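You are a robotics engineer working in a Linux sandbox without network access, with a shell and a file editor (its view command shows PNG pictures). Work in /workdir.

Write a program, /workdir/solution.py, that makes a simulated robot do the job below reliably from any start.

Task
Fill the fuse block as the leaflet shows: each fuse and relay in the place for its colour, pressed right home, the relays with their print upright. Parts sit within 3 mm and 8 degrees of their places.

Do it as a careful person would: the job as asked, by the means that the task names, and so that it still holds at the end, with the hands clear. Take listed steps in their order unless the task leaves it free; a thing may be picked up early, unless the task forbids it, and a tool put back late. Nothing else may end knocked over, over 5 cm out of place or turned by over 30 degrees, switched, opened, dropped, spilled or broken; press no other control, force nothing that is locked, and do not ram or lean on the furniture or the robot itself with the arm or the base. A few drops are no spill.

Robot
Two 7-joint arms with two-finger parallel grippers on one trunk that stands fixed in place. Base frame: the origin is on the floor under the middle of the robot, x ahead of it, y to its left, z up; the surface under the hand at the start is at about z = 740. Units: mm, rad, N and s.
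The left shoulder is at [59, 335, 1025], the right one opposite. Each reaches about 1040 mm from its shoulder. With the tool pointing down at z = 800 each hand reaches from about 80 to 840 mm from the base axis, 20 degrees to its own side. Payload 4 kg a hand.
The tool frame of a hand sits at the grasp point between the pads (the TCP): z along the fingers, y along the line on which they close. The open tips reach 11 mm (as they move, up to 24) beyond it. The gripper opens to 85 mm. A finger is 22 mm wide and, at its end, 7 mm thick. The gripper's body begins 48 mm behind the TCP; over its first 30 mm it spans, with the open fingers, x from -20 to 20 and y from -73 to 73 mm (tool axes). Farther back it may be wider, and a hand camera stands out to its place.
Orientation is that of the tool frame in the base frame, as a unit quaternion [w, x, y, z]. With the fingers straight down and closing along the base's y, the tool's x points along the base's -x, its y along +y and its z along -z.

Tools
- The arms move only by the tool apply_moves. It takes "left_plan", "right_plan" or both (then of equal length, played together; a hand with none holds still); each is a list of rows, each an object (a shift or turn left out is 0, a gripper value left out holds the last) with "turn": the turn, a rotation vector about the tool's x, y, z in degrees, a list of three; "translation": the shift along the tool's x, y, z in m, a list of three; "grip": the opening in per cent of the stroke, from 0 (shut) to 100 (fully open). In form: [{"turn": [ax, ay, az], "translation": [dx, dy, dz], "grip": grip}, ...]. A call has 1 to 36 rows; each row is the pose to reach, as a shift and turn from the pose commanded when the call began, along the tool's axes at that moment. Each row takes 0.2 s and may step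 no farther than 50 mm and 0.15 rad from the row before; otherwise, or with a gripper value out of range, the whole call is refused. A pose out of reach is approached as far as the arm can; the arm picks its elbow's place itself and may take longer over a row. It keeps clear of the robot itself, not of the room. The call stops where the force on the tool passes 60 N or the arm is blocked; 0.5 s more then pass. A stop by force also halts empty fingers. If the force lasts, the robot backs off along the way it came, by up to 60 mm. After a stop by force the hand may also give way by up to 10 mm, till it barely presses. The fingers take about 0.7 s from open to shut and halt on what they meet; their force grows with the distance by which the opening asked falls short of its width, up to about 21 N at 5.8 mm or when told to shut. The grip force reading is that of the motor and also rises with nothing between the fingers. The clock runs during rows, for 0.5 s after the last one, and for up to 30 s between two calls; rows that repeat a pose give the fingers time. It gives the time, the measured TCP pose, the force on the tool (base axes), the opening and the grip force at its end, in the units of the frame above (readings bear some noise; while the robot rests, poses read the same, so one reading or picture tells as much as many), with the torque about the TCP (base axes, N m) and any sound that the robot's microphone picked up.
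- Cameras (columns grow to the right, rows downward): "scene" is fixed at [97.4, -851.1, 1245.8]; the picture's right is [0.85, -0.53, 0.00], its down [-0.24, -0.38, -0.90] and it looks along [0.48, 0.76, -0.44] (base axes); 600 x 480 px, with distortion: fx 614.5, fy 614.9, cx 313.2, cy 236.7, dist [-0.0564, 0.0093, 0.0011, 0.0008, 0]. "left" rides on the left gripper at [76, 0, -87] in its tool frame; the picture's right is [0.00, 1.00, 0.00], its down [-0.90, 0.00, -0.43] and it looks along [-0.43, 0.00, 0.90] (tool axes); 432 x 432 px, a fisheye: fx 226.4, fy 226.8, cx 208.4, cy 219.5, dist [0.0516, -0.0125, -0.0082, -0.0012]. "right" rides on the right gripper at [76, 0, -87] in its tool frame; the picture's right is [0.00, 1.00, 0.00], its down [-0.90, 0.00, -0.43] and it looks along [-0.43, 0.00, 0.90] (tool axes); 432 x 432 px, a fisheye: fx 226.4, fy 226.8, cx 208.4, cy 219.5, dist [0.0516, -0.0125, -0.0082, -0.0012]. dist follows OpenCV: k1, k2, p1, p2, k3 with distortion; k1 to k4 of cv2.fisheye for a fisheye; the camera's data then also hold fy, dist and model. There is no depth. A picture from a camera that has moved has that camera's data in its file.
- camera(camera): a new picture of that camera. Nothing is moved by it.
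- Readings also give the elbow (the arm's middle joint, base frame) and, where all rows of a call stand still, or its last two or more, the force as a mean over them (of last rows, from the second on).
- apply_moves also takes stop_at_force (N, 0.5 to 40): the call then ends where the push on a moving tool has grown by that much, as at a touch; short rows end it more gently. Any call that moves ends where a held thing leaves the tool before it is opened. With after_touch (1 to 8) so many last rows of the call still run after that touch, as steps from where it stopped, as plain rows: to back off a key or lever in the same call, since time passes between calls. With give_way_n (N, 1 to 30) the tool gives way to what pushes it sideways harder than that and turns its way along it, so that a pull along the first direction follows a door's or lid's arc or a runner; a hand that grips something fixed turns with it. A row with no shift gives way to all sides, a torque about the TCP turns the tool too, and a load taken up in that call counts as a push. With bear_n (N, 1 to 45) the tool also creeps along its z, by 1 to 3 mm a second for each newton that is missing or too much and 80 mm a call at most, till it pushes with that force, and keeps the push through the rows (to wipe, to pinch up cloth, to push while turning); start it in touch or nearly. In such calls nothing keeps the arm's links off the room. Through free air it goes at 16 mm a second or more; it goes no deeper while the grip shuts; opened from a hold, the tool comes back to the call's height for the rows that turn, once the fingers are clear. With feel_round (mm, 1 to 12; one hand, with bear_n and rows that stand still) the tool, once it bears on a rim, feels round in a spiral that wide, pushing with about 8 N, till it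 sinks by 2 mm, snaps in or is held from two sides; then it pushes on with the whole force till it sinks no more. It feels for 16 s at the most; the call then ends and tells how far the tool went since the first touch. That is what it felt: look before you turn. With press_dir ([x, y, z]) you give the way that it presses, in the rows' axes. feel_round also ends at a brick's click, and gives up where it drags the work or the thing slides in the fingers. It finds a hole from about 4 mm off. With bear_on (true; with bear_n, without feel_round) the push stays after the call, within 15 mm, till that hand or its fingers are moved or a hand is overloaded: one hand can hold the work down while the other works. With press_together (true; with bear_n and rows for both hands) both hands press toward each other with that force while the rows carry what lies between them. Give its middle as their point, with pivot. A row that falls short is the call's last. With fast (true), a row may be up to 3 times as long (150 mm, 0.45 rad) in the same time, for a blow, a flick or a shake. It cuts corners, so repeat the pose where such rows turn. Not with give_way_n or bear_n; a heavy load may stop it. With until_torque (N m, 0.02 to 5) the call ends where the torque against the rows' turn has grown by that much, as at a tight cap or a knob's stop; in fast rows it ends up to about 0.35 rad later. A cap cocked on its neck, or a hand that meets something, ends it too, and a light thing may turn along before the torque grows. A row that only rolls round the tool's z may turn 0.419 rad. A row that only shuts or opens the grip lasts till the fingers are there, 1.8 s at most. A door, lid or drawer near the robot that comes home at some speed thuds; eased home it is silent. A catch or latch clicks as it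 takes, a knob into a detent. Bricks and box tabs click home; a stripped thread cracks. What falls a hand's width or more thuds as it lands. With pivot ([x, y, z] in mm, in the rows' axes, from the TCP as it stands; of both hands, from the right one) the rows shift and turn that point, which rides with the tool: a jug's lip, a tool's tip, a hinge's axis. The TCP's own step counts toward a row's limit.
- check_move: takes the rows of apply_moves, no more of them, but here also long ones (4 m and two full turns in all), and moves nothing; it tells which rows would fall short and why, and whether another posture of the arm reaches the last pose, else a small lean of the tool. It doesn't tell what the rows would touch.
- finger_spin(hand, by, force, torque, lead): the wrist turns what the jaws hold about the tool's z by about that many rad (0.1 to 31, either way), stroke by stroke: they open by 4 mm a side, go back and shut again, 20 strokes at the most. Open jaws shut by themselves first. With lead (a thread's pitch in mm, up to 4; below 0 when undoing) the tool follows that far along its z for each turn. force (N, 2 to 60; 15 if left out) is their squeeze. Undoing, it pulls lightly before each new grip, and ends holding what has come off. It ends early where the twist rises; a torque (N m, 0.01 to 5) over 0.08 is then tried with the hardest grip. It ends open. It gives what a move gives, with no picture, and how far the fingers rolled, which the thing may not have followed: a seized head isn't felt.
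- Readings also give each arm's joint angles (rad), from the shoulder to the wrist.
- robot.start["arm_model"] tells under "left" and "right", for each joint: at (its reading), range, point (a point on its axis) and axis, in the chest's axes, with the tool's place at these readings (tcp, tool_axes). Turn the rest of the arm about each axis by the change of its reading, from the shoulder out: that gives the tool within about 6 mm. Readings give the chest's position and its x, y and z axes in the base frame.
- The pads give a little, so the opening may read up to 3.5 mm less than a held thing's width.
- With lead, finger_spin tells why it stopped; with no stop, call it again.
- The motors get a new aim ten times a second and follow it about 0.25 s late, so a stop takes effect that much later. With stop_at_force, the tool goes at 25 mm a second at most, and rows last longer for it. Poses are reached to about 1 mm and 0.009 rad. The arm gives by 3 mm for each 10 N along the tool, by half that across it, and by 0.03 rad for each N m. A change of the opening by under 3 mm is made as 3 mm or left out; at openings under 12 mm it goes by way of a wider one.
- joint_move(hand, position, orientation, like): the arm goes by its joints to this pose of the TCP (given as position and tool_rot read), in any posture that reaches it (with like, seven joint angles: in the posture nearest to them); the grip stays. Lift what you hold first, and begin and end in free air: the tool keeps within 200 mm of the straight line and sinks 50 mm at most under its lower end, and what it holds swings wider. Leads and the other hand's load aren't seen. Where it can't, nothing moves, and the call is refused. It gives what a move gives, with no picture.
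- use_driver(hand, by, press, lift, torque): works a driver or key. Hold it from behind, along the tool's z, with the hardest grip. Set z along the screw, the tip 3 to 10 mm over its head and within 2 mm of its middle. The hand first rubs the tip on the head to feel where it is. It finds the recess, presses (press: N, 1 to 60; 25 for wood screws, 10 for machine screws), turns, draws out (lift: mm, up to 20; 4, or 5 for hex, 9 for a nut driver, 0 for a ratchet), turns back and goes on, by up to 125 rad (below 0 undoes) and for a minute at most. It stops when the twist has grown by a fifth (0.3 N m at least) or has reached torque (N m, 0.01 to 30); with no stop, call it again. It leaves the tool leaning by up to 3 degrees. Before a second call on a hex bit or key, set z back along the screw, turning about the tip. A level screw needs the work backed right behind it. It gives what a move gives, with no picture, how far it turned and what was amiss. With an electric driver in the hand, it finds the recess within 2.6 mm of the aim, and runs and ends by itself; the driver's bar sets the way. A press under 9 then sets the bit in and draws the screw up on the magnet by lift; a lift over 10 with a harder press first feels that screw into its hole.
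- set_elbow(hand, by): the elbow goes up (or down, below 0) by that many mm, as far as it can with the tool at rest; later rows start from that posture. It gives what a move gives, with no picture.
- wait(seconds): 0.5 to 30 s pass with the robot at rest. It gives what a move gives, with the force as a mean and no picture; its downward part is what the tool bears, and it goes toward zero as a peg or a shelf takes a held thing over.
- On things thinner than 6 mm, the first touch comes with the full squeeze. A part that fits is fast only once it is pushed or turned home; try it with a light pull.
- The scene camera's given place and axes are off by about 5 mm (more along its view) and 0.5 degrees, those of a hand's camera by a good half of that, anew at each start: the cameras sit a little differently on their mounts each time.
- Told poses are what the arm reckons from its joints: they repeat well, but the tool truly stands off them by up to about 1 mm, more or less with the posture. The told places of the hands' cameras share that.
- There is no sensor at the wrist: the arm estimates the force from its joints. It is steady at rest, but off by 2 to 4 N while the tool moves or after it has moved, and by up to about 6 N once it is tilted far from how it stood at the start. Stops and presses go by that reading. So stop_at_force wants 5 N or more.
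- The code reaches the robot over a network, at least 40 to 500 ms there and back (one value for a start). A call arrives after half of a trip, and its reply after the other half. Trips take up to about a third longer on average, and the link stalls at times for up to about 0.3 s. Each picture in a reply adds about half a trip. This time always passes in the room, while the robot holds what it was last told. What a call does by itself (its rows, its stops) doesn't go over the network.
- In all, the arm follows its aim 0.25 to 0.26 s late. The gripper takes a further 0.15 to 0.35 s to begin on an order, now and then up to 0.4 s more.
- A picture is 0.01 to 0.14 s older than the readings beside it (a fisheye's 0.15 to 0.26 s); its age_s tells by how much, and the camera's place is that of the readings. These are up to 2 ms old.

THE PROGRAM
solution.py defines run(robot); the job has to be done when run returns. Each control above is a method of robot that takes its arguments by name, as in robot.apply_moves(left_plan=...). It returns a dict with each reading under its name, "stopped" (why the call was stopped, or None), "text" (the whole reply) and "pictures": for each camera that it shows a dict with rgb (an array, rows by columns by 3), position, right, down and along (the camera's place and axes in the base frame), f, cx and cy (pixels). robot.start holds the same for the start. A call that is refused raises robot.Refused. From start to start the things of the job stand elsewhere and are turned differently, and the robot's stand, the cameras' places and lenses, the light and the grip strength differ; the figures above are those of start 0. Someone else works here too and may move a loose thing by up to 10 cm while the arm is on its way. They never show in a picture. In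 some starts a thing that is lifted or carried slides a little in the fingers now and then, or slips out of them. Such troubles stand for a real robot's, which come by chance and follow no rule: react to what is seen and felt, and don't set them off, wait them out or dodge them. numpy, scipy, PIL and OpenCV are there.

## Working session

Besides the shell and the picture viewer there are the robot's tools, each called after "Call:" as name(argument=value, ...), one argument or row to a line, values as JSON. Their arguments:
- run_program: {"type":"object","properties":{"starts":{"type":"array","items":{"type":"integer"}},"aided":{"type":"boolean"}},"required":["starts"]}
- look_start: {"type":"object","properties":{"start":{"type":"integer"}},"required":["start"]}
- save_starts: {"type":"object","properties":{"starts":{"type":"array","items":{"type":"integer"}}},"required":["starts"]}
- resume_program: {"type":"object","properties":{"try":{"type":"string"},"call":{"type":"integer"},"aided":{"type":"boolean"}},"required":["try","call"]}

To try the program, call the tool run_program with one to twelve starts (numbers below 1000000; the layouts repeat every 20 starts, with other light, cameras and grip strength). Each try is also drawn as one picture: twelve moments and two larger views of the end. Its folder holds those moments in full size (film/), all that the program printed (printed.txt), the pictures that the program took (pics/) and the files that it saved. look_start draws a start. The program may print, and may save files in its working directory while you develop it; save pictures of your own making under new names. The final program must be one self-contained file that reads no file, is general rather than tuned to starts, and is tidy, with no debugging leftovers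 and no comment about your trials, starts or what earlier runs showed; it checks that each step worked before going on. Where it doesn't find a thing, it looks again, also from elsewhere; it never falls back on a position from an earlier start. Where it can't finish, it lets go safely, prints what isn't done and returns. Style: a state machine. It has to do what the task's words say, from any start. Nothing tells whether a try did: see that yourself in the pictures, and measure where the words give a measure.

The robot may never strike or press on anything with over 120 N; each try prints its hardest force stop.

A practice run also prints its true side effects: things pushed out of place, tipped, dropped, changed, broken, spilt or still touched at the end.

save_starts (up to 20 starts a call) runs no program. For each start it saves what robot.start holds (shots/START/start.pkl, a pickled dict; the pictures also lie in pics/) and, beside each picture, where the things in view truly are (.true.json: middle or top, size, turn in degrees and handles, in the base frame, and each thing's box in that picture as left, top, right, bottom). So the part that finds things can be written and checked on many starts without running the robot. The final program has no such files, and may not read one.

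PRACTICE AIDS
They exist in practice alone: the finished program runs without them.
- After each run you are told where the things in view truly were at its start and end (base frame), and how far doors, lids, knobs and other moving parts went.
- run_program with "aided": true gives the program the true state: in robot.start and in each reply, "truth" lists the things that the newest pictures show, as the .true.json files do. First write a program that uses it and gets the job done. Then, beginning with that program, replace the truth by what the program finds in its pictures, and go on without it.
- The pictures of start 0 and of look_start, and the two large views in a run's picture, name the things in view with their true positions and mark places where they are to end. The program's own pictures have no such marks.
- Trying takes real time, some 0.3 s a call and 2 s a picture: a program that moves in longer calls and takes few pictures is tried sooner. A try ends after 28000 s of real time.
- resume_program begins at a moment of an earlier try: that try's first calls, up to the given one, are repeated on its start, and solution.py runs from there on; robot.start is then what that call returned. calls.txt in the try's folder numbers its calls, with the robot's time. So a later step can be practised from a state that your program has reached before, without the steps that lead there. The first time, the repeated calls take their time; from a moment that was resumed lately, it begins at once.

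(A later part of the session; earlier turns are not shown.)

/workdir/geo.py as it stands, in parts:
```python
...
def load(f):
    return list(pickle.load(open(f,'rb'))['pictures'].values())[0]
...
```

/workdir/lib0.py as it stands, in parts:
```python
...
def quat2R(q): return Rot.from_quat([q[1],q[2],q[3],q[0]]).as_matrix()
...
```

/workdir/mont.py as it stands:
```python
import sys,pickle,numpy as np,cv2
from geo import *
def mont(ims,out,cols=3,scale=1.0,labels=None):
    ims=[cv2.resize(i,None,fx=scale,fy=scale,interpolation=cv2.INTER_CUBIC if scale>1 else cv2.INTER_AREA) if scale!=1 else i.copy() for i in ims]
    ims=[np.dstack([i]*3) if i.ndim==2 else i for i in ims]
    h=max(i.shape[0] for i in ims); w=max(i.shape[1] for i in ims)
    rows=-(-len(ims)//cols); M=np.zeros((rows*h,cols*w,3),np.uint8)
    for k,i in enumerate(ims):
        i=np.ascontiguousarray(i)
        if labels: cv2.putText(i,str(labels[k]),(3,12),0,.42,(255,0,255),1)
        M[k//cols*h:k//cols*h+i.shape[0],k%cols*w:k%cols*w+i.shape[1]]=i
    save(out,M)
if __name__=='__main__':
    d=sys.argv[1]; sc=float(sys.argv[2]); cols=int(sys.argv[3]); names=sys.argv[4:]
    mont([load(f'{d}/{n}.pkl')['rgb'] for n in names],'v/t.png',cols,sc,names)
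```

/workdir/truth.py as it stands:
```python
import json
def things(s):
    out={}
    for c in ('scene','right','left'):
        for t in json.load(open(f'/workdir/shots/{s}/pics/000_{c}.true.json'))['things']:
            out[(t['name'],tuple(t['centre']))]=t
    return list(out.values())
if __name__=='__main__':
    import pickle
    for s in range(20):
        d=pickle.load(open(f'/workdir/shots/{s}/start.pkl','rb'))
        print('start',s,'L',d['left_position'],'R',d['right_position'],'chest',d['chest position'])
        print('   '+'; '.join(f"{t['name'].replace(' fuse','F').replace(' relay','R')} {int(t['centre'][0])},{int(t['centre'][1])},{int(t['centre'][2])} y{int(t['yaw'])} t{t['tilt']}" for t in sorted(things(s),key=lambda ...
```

View /workdir/v/t.png

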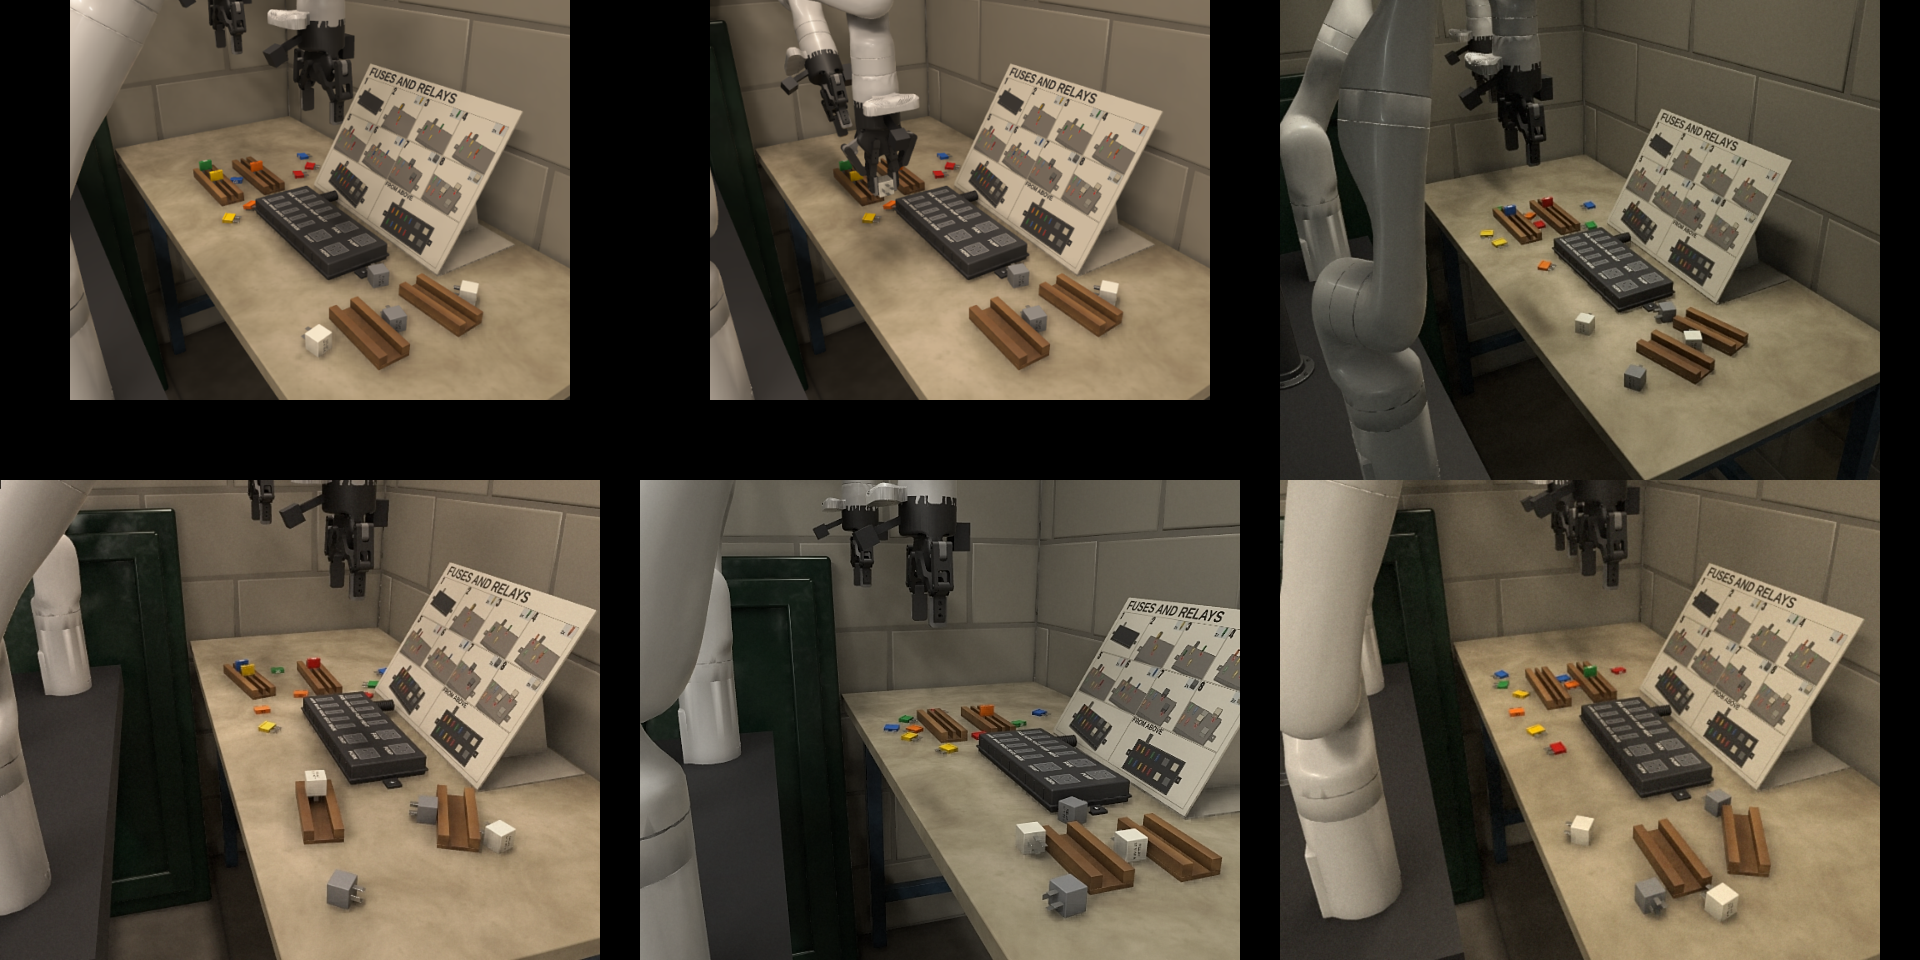

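```bash
cd /workdir
python3 - <<'E'
import pickle,numpy as np
from lib0 import *
for s in range(0,20,2):
    d=pickle.load(open(f'shots/{s}/start.pkl','rb'))
    o=[]
    for h in ('left','right'):
        R=quat2R(d[h+'_tool_rot']); p=d['pictures'][h]
        o+=[R.T@(p['position']-d[h+'_position']),R.T@p['along'],p['f'],p['cx'],p['cy'],p['dist']]
    print(s,*o)
E
python3 -c "
from mont import *
a=load('runs/005_start0/closed.pkl')['rgb']; b=load('runs/004_start0/a11.pkl')['rgb'];  c=load('runs/007_start0/p0.pkl')['rgb']
g=lambda i:(255*(i[220:]/255.)**.5).astype('uint8')
mont([g(a),g(b),g(c)],'v/t.png',2,2)"
```

```text
0 [ 77.1   0.3 -87.8] [-0.43  0.    0.9 ] 226.4 208.4 219.5 [ 0.05 -0.01 -0.01 -0.  ] [ 75.1   -0.88 -86.6 ] [-0.43  0.    0.9 ] 226.4 208.4 219.5 [ 0.05 -0.01 -0.01 -0.  ]
2 [ 76.   -0.5 -87.9] [-0.43 -0.    0.9 ] 226.4 208.4 219.5 [ 0.05 -0.01 -0.01 -0.  ] [ 76.8   1.2 -86.8] [-0.43 -0.    0.9 ] 226.4 208.4 219.5 [ 0.05 -0.01 -0.01 -0.  ]
4 [ 76.93  -0.22 -87.55] [-0.43  0.    0.9 ] 226.4 208.4 219.5 [ 0.05 -0.01 -0.01 -0.  ] [ 75.03  -0.23 -86.75] [-0.43 -0.    0.9 ] 226.4 208.4 219.5 [ 0.05 -0.01 -0.01 -0.  ]
6 [ 76.9  -0.8 -87.4] [-0.43  0.    0.9 ] 226.4 208.4 219.5 [ 0.05 -0.01 -0.01 -0.  ] [ 75.7   1.3 -86.3] [-0.43  0.    0.9 ] 226.4 208.4 219.5 [ 0.05 -0.01 -0.01 -0.  ]
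8 [ 75.52   0.   -87.65] [-0.43  0.    0.9 ] 226.4 208.4 219.5 [ 0.05 -0.01 -0.01 -0.  ] [ 77.3    0.35 -86.5 ] [-0.43  0.    0.9 ] 226.4 208.4 219.5 [ 0.05 -0.01 -0.01 -0.  ]
10 [ 76.4   -0.47 -87.5 ] [-0.43 -0.    0.9 ] 226.4 208.4 219.5 [ 0.05 -0.01 -0.01 -0.  ] [ 76.4    1.13 -86.5 ] [-0.43  0.    0.9 ] 226.4 208.4 219.5 [ 0.05 -0.01 -0.01 -0.  ]
12 [ 75.72   0.35 -87.95] [-0.43  0.    0.9 ] 226.4 208.4 219.5 [ 0.05 -0.01 -0.01 -0.  ] [ 77.03  -0.73 -86.66] [-0.43 -0.    0.9 ] 226.4 208.4 219.5 [ 0.05 -0.01 -0.01 -0.  ]
14 [ 76.8    0.55 -87.7 ] [-0.43 -0.    0.9 ] 226.4 208.4 219.5 [ 0.05 -0.01 -0.01 -0.  ] [ 75.6  -1.  -86.5] [-0.43 -0.    0.9 ] 226.4 208.4 219.5 [ 0.05 -0.01 -0.01 -0.  ]
16 [ 77.02   0.15 -88.05] [-0.43 -0.    0.9 ] 226.4 208.4 219.5 [ 0.05 -0.01 -0.01 -0.  ] [ 75.13  -0.05 -86.75] [-0.43 -0.    0.9 ] 226.4 208.4 219.5 [ 0.05 -0.01 -0.01 -0.  ]
18 [ 75.7   -0.12 -87.7 ] [-0.43  0.    0.9 ] 226.4 208.4 219.5 [ 0.05 -0.01 -0.01 -0.  ] [ 77.8    0.22 -86.4 ] [-0.43  0.    0.9 ] 226.4 208.4 219.5 [ 0.05 -0.01 -0.01 -0.  ]
```

View /workdir/v/t.png

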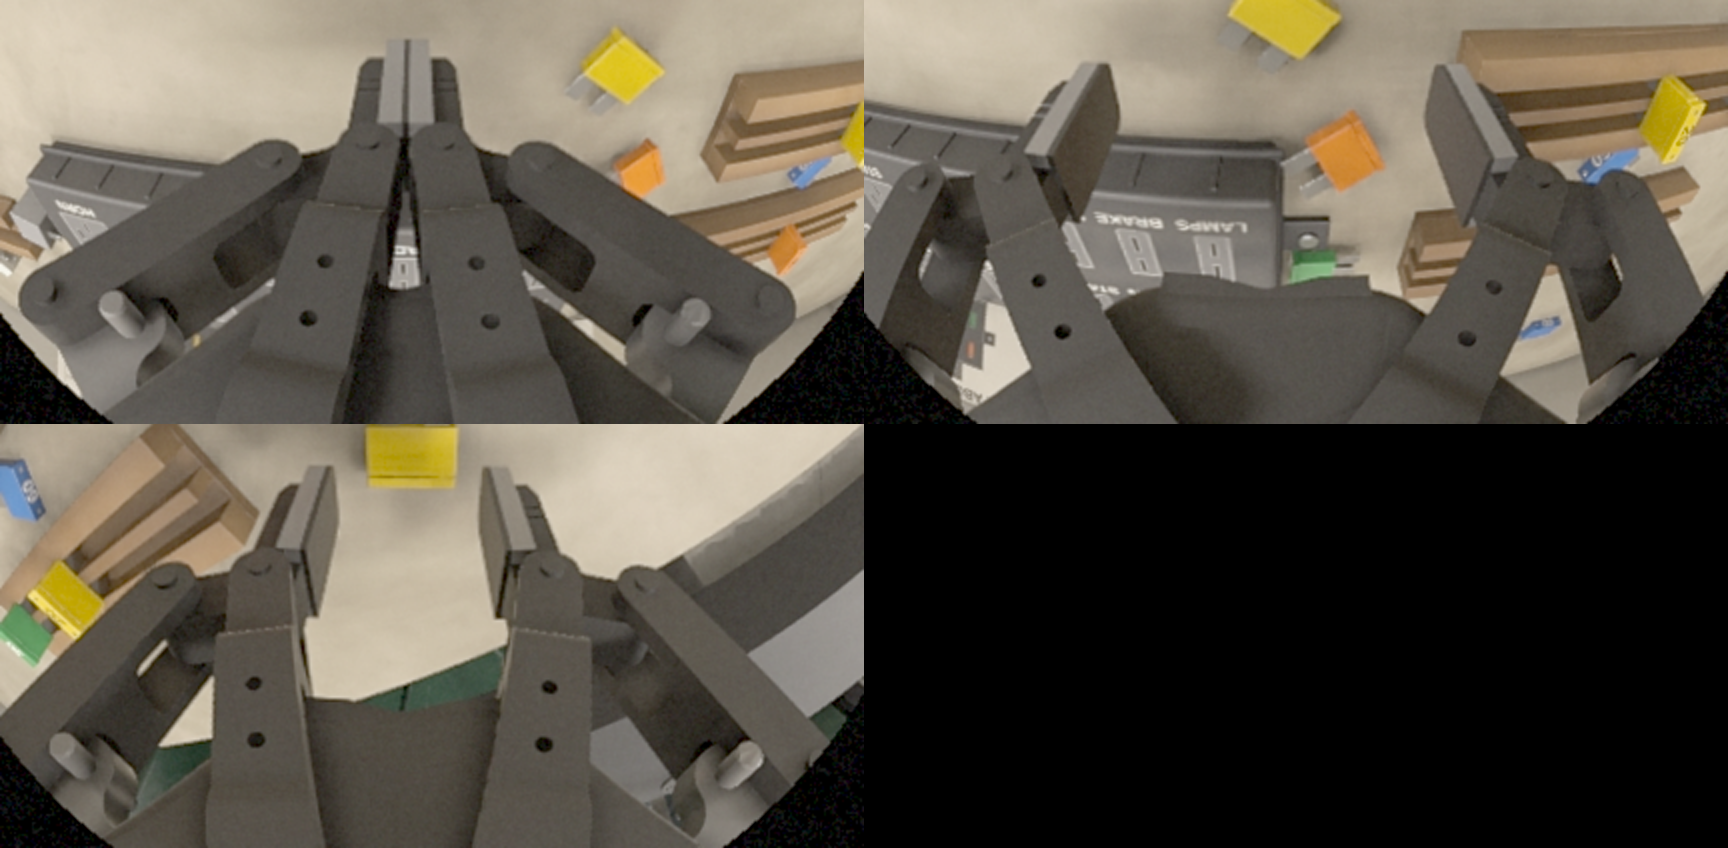

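```bash
mkdir -p /workdir/src; cd /workdir; cat > src/p1_base.py <<'E'
"""Fill a fuse block as its leaflet shows, with two arms and their hand cameras.

Lengths are in mm, forces in N, angles in degrees (joint angles in rad).
"""
import itertools
import math

import cv2
import numpy as np
from scipy import ndimage
from scipy.optimize import least_squares, linear_sum_assignment
from scipy.spatial.transform import Rotation

HANDS = ("left", "right")
OTHER = {"left": "right", "right": "left"}
UP = np.array([0.0, 0.0, 1.0])
NOMINAL_TABLE = 740.0


class Trouble(Exception):
    """A step did not work out as planned."""


# ------------------------------------------------------------------ geometry

def about(axis, degrees):
    """Rotation matrix about the x, y or z axis."""
    c, s = math.cos(math.radians(degrees)), math.sin(math.radians(degrees))
    i, j = {"x": (1, 2), "y": (2, 0), "z": (0, 1)}[axis]
    rot = np.eye(3)
    rot[i, i], rot[i, j], rot[j, i], rot[j, j] = c, -s, s, c
    return rot


def from_rotvec(vector):
    return cv2.Rodrigues(np.asarray(vector, float))[0]


def to_rotvec(rot):
    return Rotation.from_matrix(rot).as_rotvec()


def heading(vector):
    return math.degrees(math.atan2(vector[1], vector[0]))


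def wrap(degrees, period=360.0):
    return (degrees + period / 2) % period - period / 2


def level(degrees):
    """Level unit vector with this heading."""
    return about("z", degrees)[:, 0]


def downward(camera_heading):
    """Tool orientation with the fingers down and the camera standing out toward this heading."""
    return about("z", camera_heading) @ np.diag([1.0, -1.0, -1.0])


class Pose:
    """A place and an orientation; pose * other chains them, pose(points) carries points along."""

    def __init__(self, pos=(0, 0, 0), rot=None):
        self.pos = np.array(pos, float)
        self.rot = np.eye(3) if rot is None else np.array(rot, float)

    def __call__(self, points):
        return np.asarray(points, float) @ self.rot.T + self.pos

    def __mul__(self, other):
        return Pose(self(other.pos), self.rot @ other.rot)

    def inverse(self):
        return Pose(-self.rot.T @ self.pos, self.rot.T)

    def local(self, points):
        return (np.asarray(points, float) - self.pos) @ self.rot

    def shifted(self, shift):
        return Pose(self.pos + shift, self.rot)

    def at_height(self, z):
        return Pose([self.pos[0], self.pos[1], z], self.rot)

    def nudged(self, step):
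        """Moved along and turned about its own axes by six numbers (mm, degrees)."""
        return self * Pose(step[:3], from_rotvec(np.radians(step[3:])))


def corners(box):
    """The eight corners of a box given as ((x0, x1), (y0, y1), (z0, z1))."""
    return np.array(list(itertools.product(*box)), float)


# ------------------------------------------------------------------ gripper

STROKE = 85.0


def tip_reach(opening):
    """How far the fingertips reach beyond the TCP at this opening."""
    return math.sqrt(57.2 ** 2 - (opening / 2 - 5.3) ** 2) - 33.3


def finger_boxes(opening):
    """Pads, their backs and the links of both fingers, in the tool frame."""
    half, tip = opening / 2, tip_reach(opening)
    one = [((-11, 11), (half, half + 7.5), (tip - 38, tip)),
           ((-8, 8), (half, half + 14), (tip - 38, tip - 5)),
           ((-19, 19), (half - 1, half + 18), (tip - 50, tip - 38)),
           ((-14, 14), (half, half + 34), (tip - 56, tip - 38))]
    return one + [(x, (-y[1], -y[0]), z) for x, y, z in one]


# ------------------------------------------------------------------ pictures

class View:
    """A hand camera's picture, with the tool's pose and the camera's place on the tool."""

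    def __init__(self, picture, arm):
        self.rgb = np.ascontiguousarray(picture["rgb"])
        self.focal = np.array([picture["f"], picture.get("fy", picture["f"])], float)
        self.centre = np.array([picture["cx"], picture["cy"]], float)
        self.dist = np.array(picture["dist"], float)
        axes = np.array([picture["right"], picture["down"], picture["along"]], float).T
        self.told = Pose(picture["position"], Rotation.from_matrix(axes).as_matrix())
        self.hand, self.tool, self.opening = arm.hand, arm.pose, arm.opening
        self.correct(arm.mount_error)

    def correct(self, mount_error):
        """Take the camera's mounting error into account and mark what the gripper hides."""
        self.camera = self.told.nudged(mount_error)
        rows, columns = self.rgb.shape[:2]
        hidden = np.zeros((rows, columns), np.uint8)
        half, tip = self.opening / 2, tip_reach(self.opening)
        body = [((-20, 20), (-40, 40), (-75, -47))]
        for side in (-1, 1):
            body += [((-20, 20), sorted((side * near, side * far)), (-75, tip - depth))
                     for near, far, depth in ((half - 3, half + 40, 50), (min(half, 25) - 3, 75, 62))]
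        for box in finger_boxes(self.opening) + body:
            points = corners(box)
            points = np.vstack([(a + b) / 2 for a in points for b in points])
            outline = cv2.convexHull(np.round(self.project(self.tool(points))).astype(np.int32))
            cv2.fillConvexPoly(hidden, outline, 1)
        v, u = np.mgrid[:rows, :columns]
        hidden[np.hypot(u - self.centre[0], v - self.centre[1]) > 1.12 * self.focal[0]] = 1
        self.clear = 1 - cv2.dilate(hidden, np.ones((5, 5), np.uint8))

    def project(self, points, camera=None):
        """Pixel places of points given in the base frame."""
        local = (camera or self.camera).local(points)
        radius = np.hypot(local[..., 0], local[..., 1]) + 1e-9
        angle = np.minimum(np.arctan2(radius, local[..., 2]), 1.6)
        scale = angle * np.polyval([*self.dist[::-1], 1.0], angle ** 2) / radius
        return local[..., :2] * scale[..., None] * self.focal + self.centre

    def rays(self, pixels):
        """Unit directions, in the base frame, in which these pixels look."""
        flat = (np.asarray(pixels, float) - self.centre) / self.focal
        bent = np.hypot(flat[..., 0], flat[..., 1]) + 1e-9
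        angle = bent.copy()
        for _ in range(6):
            angle = bent / np.polyval([*self.dist[::-1], 1.0], angle ** 2)
        local = np.concatenate([flat * (np.sin(angle) / bent)[..., None], np.cos(angle)[..., None]], -1)
        return local @ self.camera.rot.T

    def on_height(self, pixels, z):
        """Where these pixels' rays meet the level plane at height z."""
        rays = self.rays(pixels)
        return self.camera.pos + rays * ((z - self.camera.pos[2]) / np.minimum(rays[..., 2:], -1e-3))

    def sample(self, points, image=None):
        """The image's values at a grid of points, and whether the gripper leaves each in sight."""
        places = self.project(points).astype(np.float32)
        image = self.rgb if image is None else image
        values = cv2.remap(image, places, None, cv2.INTER_LINEAR)
        return values, cv2.remap(self.clear, places, None, cv2.INTER_NEAREST) > 0


def plane_grid(pose, x_range, y_range, step):
    """Points of a pose's xy plane; rows run along its x, columns along its y."""
    x = np.arange(x_range[0], x_range[1] + step / 2, step)
    y = np.arange(y_range[0], y_range[1] + step / 2, step)
    return pose.pos + x[:, None, None] * pose.rot[:, 0] + y[None, :, None] * pose.rot[:, 1]


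# ------------------------------------------------------------------ arms

class Chain:
    """An arm's kinematics, used to choose postures with the elbow up and in line with the hand."""

    def __init__(self, model, chest):
        self.at = np.array(model["at"])
        self.limit = np.array(model["range"])
        self.points = chest(model["point"])
        self.axes = np.array(model["axis"]) @ chest.rot.T
        self.tool = chest * Pose(model["tcp"], Rotation.from_matrix(np.array(model["tool_axes"]).T).as_matrix())
        self.shoulder = self.points[1]
        self.wrist_length = np.linalg.norm(self.tool.pos - self.points[5])

    def forward(self, angles):
        """The tool's pose at these joint angles, and its Jacobian (mm and rad for each rad)."""
        carry, points, axes = Pose(), [], []
        for point, axis, turn in zip(self.points, self.axes, angles - self.at):
            points.append(carry(point))
            axes.append(carry.rot @ axis)
            rot = from_rotvec(axis * turn)
            carry = carry * Pose(point - rot @ point, rot)
        tool = carry * self.tool
        return tool, np.vstack([np.cross(axes, tool.pos - np.array(points)).T, np.array(axes).T])

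    def stretch(self, pose):
        """Distance from the shoulder to the wrist with the tool at this pose."""
        return np.linalg.norm(pose.pos - pose.rot[:, 2] * self.wrist_length - self.shoulder)

    def posture(self, pose, now):
        """Joint angles that reach the pose, clear of the joints' ends and near to now; None if none do."""
        wrist = pose.pos - pose.rot[:, 2] * self.wrist_length - self.shoulder
        swing = math.atan2(wrist[1], wrist[0]) * np.sign(self.axes[0][2])
        margin = np.array([0.3, 0.3, 0.3, 0.1, 0.3, 0.2, 0.3])
        low, high = self.limit[:, 0] + margin, self.limit[:, 1] - margin
        weight = np.array([1, 1, 1, 300, 300, 300.0])
        best, best_cost = None, math.inf
        for forearm, roll in itertools.product((0.0, -1.3, 1.3), (-2.0, 0.0, 2.0)):
            angles = np.array([swing, 0.7, 0.0, 1.5, forearm, 1.0, roll])
            for _ in range(25):
                tool, jacobian = self.forward(angles)
                miss = np.r_[pose.pos - tool.pos, to_rotvec(pose.rot @ tool.rot.T)] * weight
                excess = np.clip(angles, low, high) - angles
                rows = np.vstack([jacobian * weight[:, None], np.diag(60.0 * (excess != 0)),
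                                  5 * np.eye(7)[2], 2 * np.eye(7)])
                step = np.linalg.lstsq(rows, np.r_[miss, 60 * excess, -5 * angles[2], np.zeros(7)], rcond=None)[0]
                angles = angles + step / max(1.0, np.abs(step).max() / 0.6)
                if np.abs(step).max() < 0.003:
                    break
            if np.linalg.norm(miss) < 4 and np.abs(excess).max() < 0.1 and angles[5] > 0:
                cost = 4 * abs(angles[2]) + abs(angles[4]) + 0.15 * np.abs(angles - now).sum()
                if cost < best_cost:
                    best, best_cost = angles, cost
            if best_cost < 1.2:
                break
        return best


class Arm:
    """One arm with its gripper and camera. It keeps track of the commanded pose, which rows start from."""

    def __init__(self, robot, hand, readings):
        self.robot, self.hand, self.readings = robot, hand, readings
        chest = Pose(readings["chest position"], np.array(readings["chest axes"]).T)
        self.chain = Chain(readings["arm_model"][hand], chest)
        self.mount_error = np.zeros(6)
        self.aim = self.pose

    @property
    def pose(self):
        w, x, y, z = self.readings[self.hand + "_tool_rot"]
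        return Pose(self.readings[self.hand + "_position"], Rotation.from_quat([x, y, z, w]).as_matrix())

    @property
    def opening(self):
        return self.readings[self.hand + "_opening"]

    @property
    def angles(self):
        return np.array(self.readings[self.hand + "_joint angles"])

    def _play(self, poses, opening=None, **options):
        """Send these poses as one call's rows and return the reply."""
        rows = []
        for pose in poses:
            step = self.aim.inverse() * pose
            rows.append({"translation": (step.pos / 1000).tolist(), "turn": np.degrees(to_rotvec(step.rot)).tolist()})
            if opening is not None:
                rows[-1]["grip"] = float(np.clip(100 * opening / STROKE, 0, 100))
        reply = self.robot.apply_moves(**{self.hand + "_plan": rows}, **options)
        self.readings.update(reply)
        if not reply["stopped"]:
            self.aim = poses[-1]
        elif "measured" in reply["stopped"]:
            self.aim = self.pose
        else:
            self.aim = Pose(self.pose.pos, poses[-1].rot)
        return reply

    def _line(self, start, goal, step):
        turn = to_rotvec(start.rot.T @ goal.rot)
        count = max(1, math.ceil(np.linalg.norm(goal.pos - start.pos) / step), math.ceil(np.linalg.norm(turn) / 0.12))
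        return [Pose(start.pos + (goal.pos - start.pos) * k / count, start.rot @ from_rotvec(turn * k / count))
                for k in range(1, count + 1)]

    def move(self, *goals, opening=None, step=40.0):
        """Go through free air, straight from goal to goal, and come to rest."""
        for _ in range(2):
            poses = []
            for goal in goals:
                poses += self._line(poses[-1] if poses else self.aim, goal, step)
            poses.append(poses[-1])
            for first in range(0, len(poses), 36):
                reply = self._play(poses[first:first + 36], opening)
                if reply["stopped"]:
                    raise Trouble(f"the {self.hand} arm was stopped: {reply['stopped']}")
            if np.linalg.norm(self.pose.pos - goals[-1].pos) < 3.5:
                return
            self.aim, goals = self.pose, goals[-1:]
        raise Trouble(f"the {self.hand} arm fell short of its goal")

    def touch(self, goal, force=6.0, step=4.0):
        """Go straight toward the goal till the force has grown by so much; tell whether it did."""
        poses = self._line(self.aim, goal, step)
        for first in range(0, len(poses), 36):
            if self._play(poses[first:first + 36], stop_at_force=force)["stopped"]:
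                return True
        return False

    def grip(self, opening):
        """Drive the fingers to this opening and return the one that they reach."""
        self._play([self.aim], opening)
        return self.opening

    def travel(self, goal):
        """Go by the joints to a pose in free air, into the posture that keeps the elbow in line."""
        like = self.chain.posture(goal, self.angles)
        if like is None:
            raise Trouble(f"the {self.hand} arm has no posture for {np.round(goal.pos)}")
        x, y, z, w = Rotation.from_matrix(goal.rot).as_quat()
        try:
            reply = self.robot.joint_move(hand=self.hand, position=goal.pos.tolist(),
                                          orientation=[float(w), float(x), float(y), float(z)], like=like.tolist())
        except self.robot.Refused as refusal:
            raise Trouble(f"the {self.hand} arm can't travel to {np.round(goal.pos)}: {refusal}") from refusal
        self.readings.update(reply)
        self.aim = self.pose if reply["stopped"] else goal
        if reply["stopped"]:
            raise Trouble(f"the {self.hand} arm was stopped: {reply['stopped']}")

    def look(self):
        return View(self.robot.camera(camera=self.hand)["pictures"][self.hand], self)
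E
cat > src/p2_block.py <<'E'


# ------------------------------------------------------------------ the block

# The block's frame lies in its top face, midway between the rows, with x toward the far row.
BLOCK_HEIGHT = 34.0
BLOCK_TOP = ((-64, 56), (-140, 140))
SOCKETS = [(kind, np.array([x, y, 0.0])) for x in (-29, 29)
           for kind, columns in (("fuse", (118, 87, 56, 25, -6)), ("relay", (-56, -110))) for y in columns]
SLOTS = {"fuse": [(-8.1, 0, 9.4, 2.2), (8.1, 0, 9.4, 2.2)],
         "relay": [(0, -8.4, 7.6, 2.2), (0, 8.4, 7.6, 2.2), (-8.4, 0, 7.6, 2.2), (8.4, 0, 2.2, 7.6)]}
SOCKET_SIZE = {"fuse": (33.0, 13.6), "relay": (32.0, 32.0)}


def draw_block(points):
    """Brightness of the empty block's top at these points of its frame."""
    x, y = points[..., 0], points[..., 1]
    image = np.full(x.shape, 170, np.float32)

    def paint(at_x, at_y, size_x, size_y, value):
        image[(np.abs(x - at_x) < size_x / 2) & (np.abs(y - at_y) < size_y / 2)] = value

    paint(*np.mean(BLOCK_TOP, 1), *np.ptp(BLOCK_TOP, 1), 55)
    for kind, (at_x, at_y, _) in SOCKETS:
        size = np.array(SOCKET_SIZE[kind])
        paint(at_x, at_y, *size, 150)
        paint(at_x, at_y, *(size - 1), 90)
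        paint(at_x - 24.5, at_y, 5, 26, 120)
        for dx, dy, size_x, size_y in SLOTS[kind]:
            paint(at_x + dx, at_y + dy, size_x + 1.2, size_y + 1.2, 130)
            paint(at_x + dx, at_y + dy, size_x, size_y, 15)
    return image


def block_template(pose, x_range, y_range, step, blur):
    fine = 5
    pad = step * (fine - 1) / fine / 2
    image = draw_block(plane_grid(pose, np.add(x_range, (-pad, pad)), np.add(y_range, (-pad, pad)), step / fine))
    image = cv2.resize(image, None, fx=1 / fine, fy=1 / fine, interpolation=cv2.INTER_AREA)
    return cv2.GaussianBlur(image, (0, 0), blur)


def grey(image):
    return np.asarray(image, np.float32).mean(-1)


def peak(scores):
    """Place (row, column) of the highest score, to a fraction of a cell, and that score."""
    row, column = np.unravel_index(np.argmax(scores), scores.shape)
    if not (0 < row < scores.shape[0] - 1 and 0 < column < scores.shape[1] - 1):
        return np.array([row, column], float), -1.0
    shift = [(a - c) / (2 * (a - 2 * b + c) - 1e-9)
             for a, b, c in (scores[row - 1:row + 2, column], scores[row, column - 1:column + 2])]
    return np.array([row, column]) + shift, float(scores[row, column])


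def find_block(views, table):
    """Rough pose of the block, from the pattern of its sockets; None if it isn't seen."""
    step, best, best_score = 2.0, None, 0.45

    def detail(image):
        image = np.log(image + 20)
        return np.clip(image - cv2.GaussianBlur(image, (0, 0), 5), -0.25, 0.25)

    template = detail(block_template(Pose(), (-74, 66), (-150, 150), step, 0.8))
    for view in views:
        for yaw in range(-45, 46, 3):
            frame = Pose([550, 0, table + BLOCK_HEIGHT], about("z", yaw))
            points = plane_grid(frame, (-350, 350), (-550, 550), step)
            image, seen = view.sample(points)
            image = detail(grey(image)) * cv2.erode(seen.astype(np.uint8), np.ones((5, 5)))
            image[::2, ::2] += 1e-3
            place, score = peak(cv2.matchTemplate(image, template, cv2.TM_CCOEFF_NORMED))
            if score > best_score:
                best_score = score
                best = frame * Pose([*(place * step + (-350 + 74, -550 + 150)), 0])
    print("score", round(best_score, 2))
    return best


def sight_sockets(view, block, empty, reach):
    """The pixels at which this view shows the middles of the empty sockets, by socket number."""
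    step, found = 0.5, {}
    for number in empty:
        kind, middle = SOCKETS[number]
        half_x, half_y = np.ceil(np.array(SOCKET_SIZE[kind]) / 2) + 2
        spot = block * Pose(middle)
        distance = np.linalg.norm(spot.pos - view.camera.pos)
        if view.camera.pos[2] - spot.pos[2] < 0.55 * distance:
            continue
        image, seen = view.sample(plane_grid(spot, (-half_x - reach, half_x + reach),
                                             (-half_y - reach, half_y + reach), step))
        border = int(reach / step)
        if not seen[border:-border, border:-border].all():
            continue
        blur = 0.9 * distance / view.focal[0] / step
        template = block_template(Pose(middle), (-half_x, half_x), (-half_y, half_y), step, blur)
        place, score = peak(cv2.matchTemplate(grey(image), template, cv2.TM_CCOEFF_NORMED))
        if score > 0.7:
            found[number] = view.project(spot([*(place * step - reach), 0]))
    return found


def fit_block(views, block, empty, mount_error=None, reach=4.0):
    """The block's place and turn on its level, from its empty sockets; None if too few are seen.

    With mount_error, the camera's mounting error is fitted too, and returned along with the pose.
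    """
    sights = [(view, sight_sockets(view, block, empty, reach)) for view in views]
    sights = [(view, np.array([SOCKETS[n][1] for n in found]), np.array(list(found.values())))
              for view, found in sights if found]
    if sum(len(pixels) for _, _, pixels in sights) < (2 if mount_error is None else 20):
        return None

    def placed(values):
        return block.nudged([values[0], values[1], 0, 0, 0, values[2]])

    def misses(values):
        pose, own = placed(values), values[3:]
        terms = [(view.project(pose(points), view.told.nudged(own) if len(own) else None) - pixels).ravel()
                 for view, points, pixels in sights]
        return np.concatenate(terms + [own * np.repeat([0.1, 1.0], len(own) // 2)])

    start = np.zeros(3) if mount_error is None else np.r_[np.zeros(3), mount_error]
    fit = least_squares(misses, start, loss="soft_l1", f_scale=0.5, diff_step=None, x_scale=1.0)
    return placed(fit.x) if mount_error is None else (placed(fit.x), fit.x[3:])
E
cat > dev.py <<'E'
import pickle,glob,sys,time,os
import numpy as np, cv2
np.set_printoptions(precision=2,suppress=True,linewidth=200)
exec(''.join(open(f).read() for f in sorted(glob.glob('/workdir/src/p*.py'))))
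from mont import mont
from geo import save
from truth import things
def start(s):
    d=pickle.load(open(f'/workdir/shots/{s}/start.pkl','rb'))
    arms={h:Arm(None,h,d) for h in HANDS}
    return d,arms,{h:View(d['pictures'][h],arms[h]) for h in HANDS}
E
cat > t1.py <<'E'
from dev import *
for s in range(20):
    d,arms,V=start(s); t=time.time()
    b=find_block(V.values(),740); 
    b2=fit_block([V['right']],b,range(14),reach=6)
    print(s,b.pos,round(heading(b.rot[:,0]),1),b2 and (b2.pos,round(heading(b2.rot[:,0]),1)),round(time.time()-t,2))
d,arms,V=start(0)
for h in HANDS:
  for hd in range(-180,180,45):
    t=time.time(); q=arms[h].chain.posture(Pose([500,-100,860],downward(hd)),arms[h].angles); print(h,hd,q,round(time.time()-t,2))
ims=[]
for f,h in (('runs/005_start0/closed.pkl','left'),('runs/007_start0/p0.pkl','left'),('runs/004_start0/a11.pkl','left')):
    pic=pickle.load(open(f,'rb'))['pictures'][h]
    a=arms[h]; ax=np.array([pic['right'],pic['down'],pic['along']]).T
    mount=V[h].tool.inverse()*V[h].told
    tool=Pose(pic['position'],ax)*mount.inverse()
    class F: hand=h; pose=tool; opening={'closed.pkl':0,'p0.pkl':40.8,'a11.pkl':85}[f.split('/')[-1]]; mount_error=np.zeros(6)
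    v=View(pic,F); im=(255*(v.rgb/255.)**.5).astype('uint8'); im[v.clear==0,0]=255; ims.append(im)
mont(ims,'v/t.png',3,1.2)
E
python3 t1.py
```

```text
score 0.55
0 [ 530.05 -120.43  774.  ] 0.0 (array([ 529.6 , -120.42,  774.  ]), 0.4) 8.45
score 0.45
1 [531.58 -20.09 774.  ] 0.0 (array([529.56, -20.56, 774.  ]), -0.5) 8.88
score 0.48
2 [526.93 -20.52 774.  ] 0.0 (array([526.19, -20.93, 774.  ]), -0.1) 8.5
score 0.53
3 [530.2  -67.74 774.  ] 0.0 (array([529.08, -68.34, 774.  ]), 0.3) 10.1
score 0.56
4 [ 582.52 -119.82  774.  ] 0.0 (array([ 580.97, -120.12,  774.  ]), -0.5) 7.25
score 0.62
5 [478.53 -19.4  774.  ] 0.0 (array([478.56, -19.58, 774.  ]), 0.3) 6.27
score 0.53
6 [480.9  -21.61 774.  ] 0.0 (array([480.02, -21.9 , 774.  ]), -0.1) 5.3
score 0.48
7 [578.    30.38 774.  ] 0.0 (array([576.34,  30.09, 774.  ]), -0.8) 4.92
score 0.45Traceback (most recent call last):
  File "/workdir/t1.py", line 5, in <module>
    b2=fit_block([V['right']],b,range(14),reach=6)
  File "<string>", line 448, in fit_block
  File "<string>", line 426, in sight_sockets
TypeError: unsupported operand type(s) for *: 'NoneType' and 'Pose'
```

View /workdir/v/t.png

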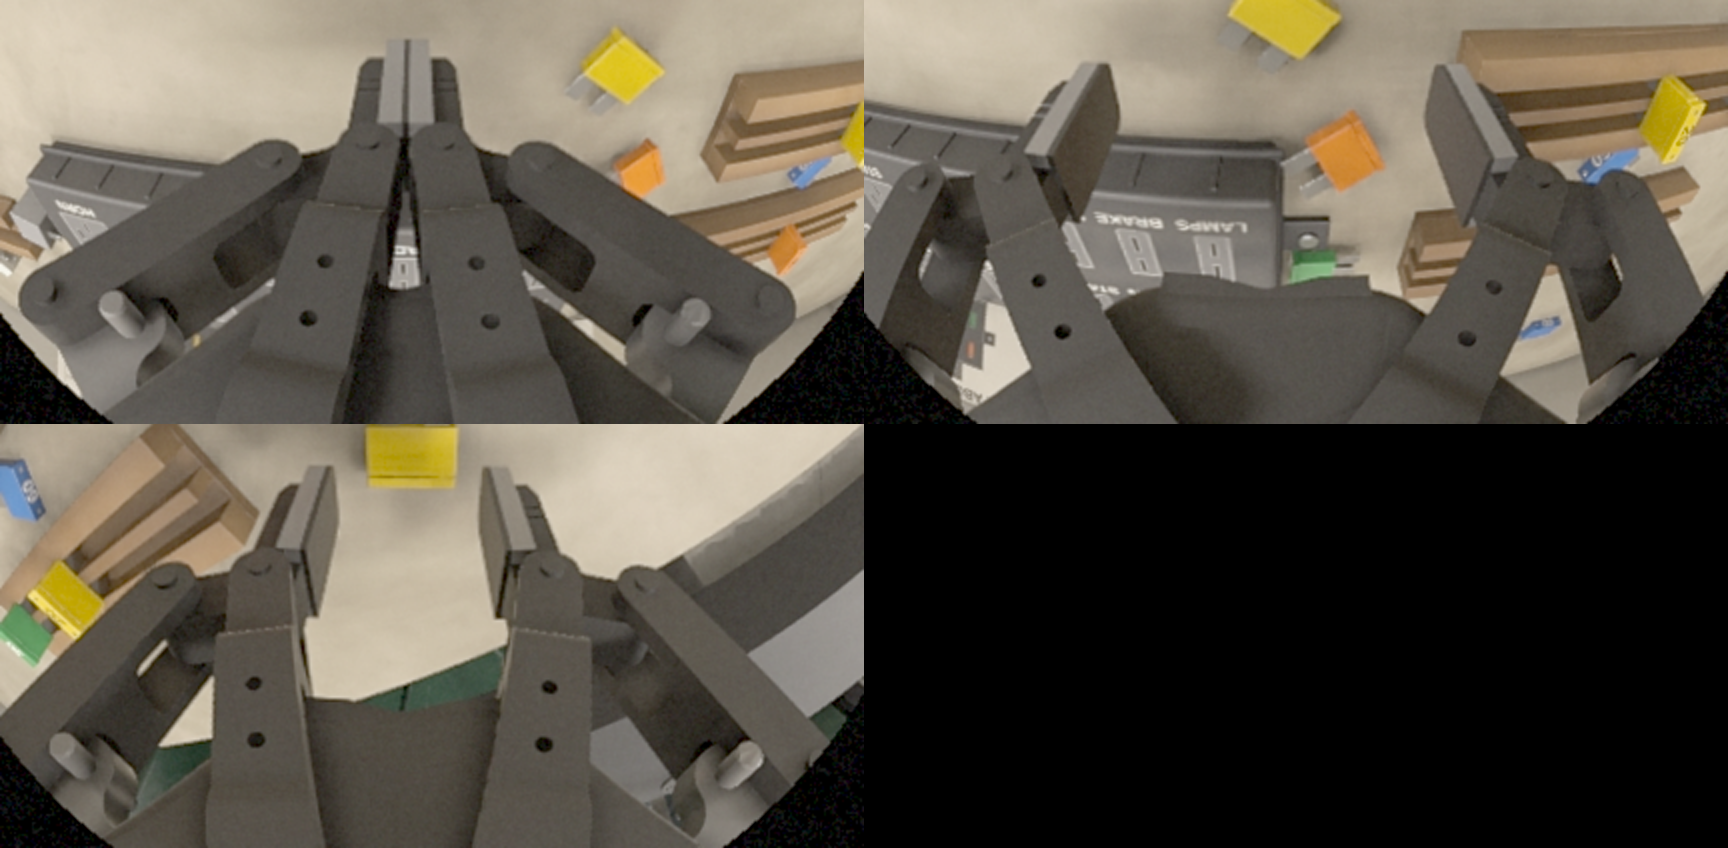

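```bash
cd /workdir; python3 - <<'E'
s=open('src/p2_block.py').read()
a=s.index("def find_block"); b=s.index("def sight_sockets")
s=s[:a]+'''def find_block(views, table):
    """Rough pose of the block, from the pattern of its sockets; None if it isn't seen."""
    step, best, best_score = 2.0, None, 0.3

    def detail(image):
        image = np.log(image + 20)
        return np.clip(image - cv2.GaussianBlur(image, (0, 0), 5), -0.25, 0.25)

    points = plane_grid(Pose([0, 0, table + BLOCK_HEIGHT]), (150, 950), (-600, 600), step)
    maps = []
    for view in views:
        image, seen = view.sample(points)
        maps.append(detail(grey(image)) * cv2.erode(seen.astype(np.uint8), np.ones((5, 5))))
        maps[-1][::2, ::2] += 0.02
    for yaw in range(-45, 46, 3):
        extent = np.abs(corners(((-74, 74), (-150, 150), (0,))) @ about("z", yaw).T).max(0)[:2] // step * step
        template = detail(block_template(Pose(rot=about("z", -yaw)), *np.outer(extent, (-1, 1)), step, 0.8))
        for image in maps:
            place, score = peak(cv2.matchTemplate(image, template, cv2.TM_CCOEFF_NORMED))
            if score > best_score:
                best, best_score = Pose(points[0, 0] + [*(place * step + extent), 0], about("z", yaw)), score
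    return best


'''+s[b:]
open('src/p2_block.py','w').write(s)
E
python3 t1.py
```

```text
Still running in the background as job /tmp/bash_jobs.1000/562f86d3fff7 (pid 1496).
```

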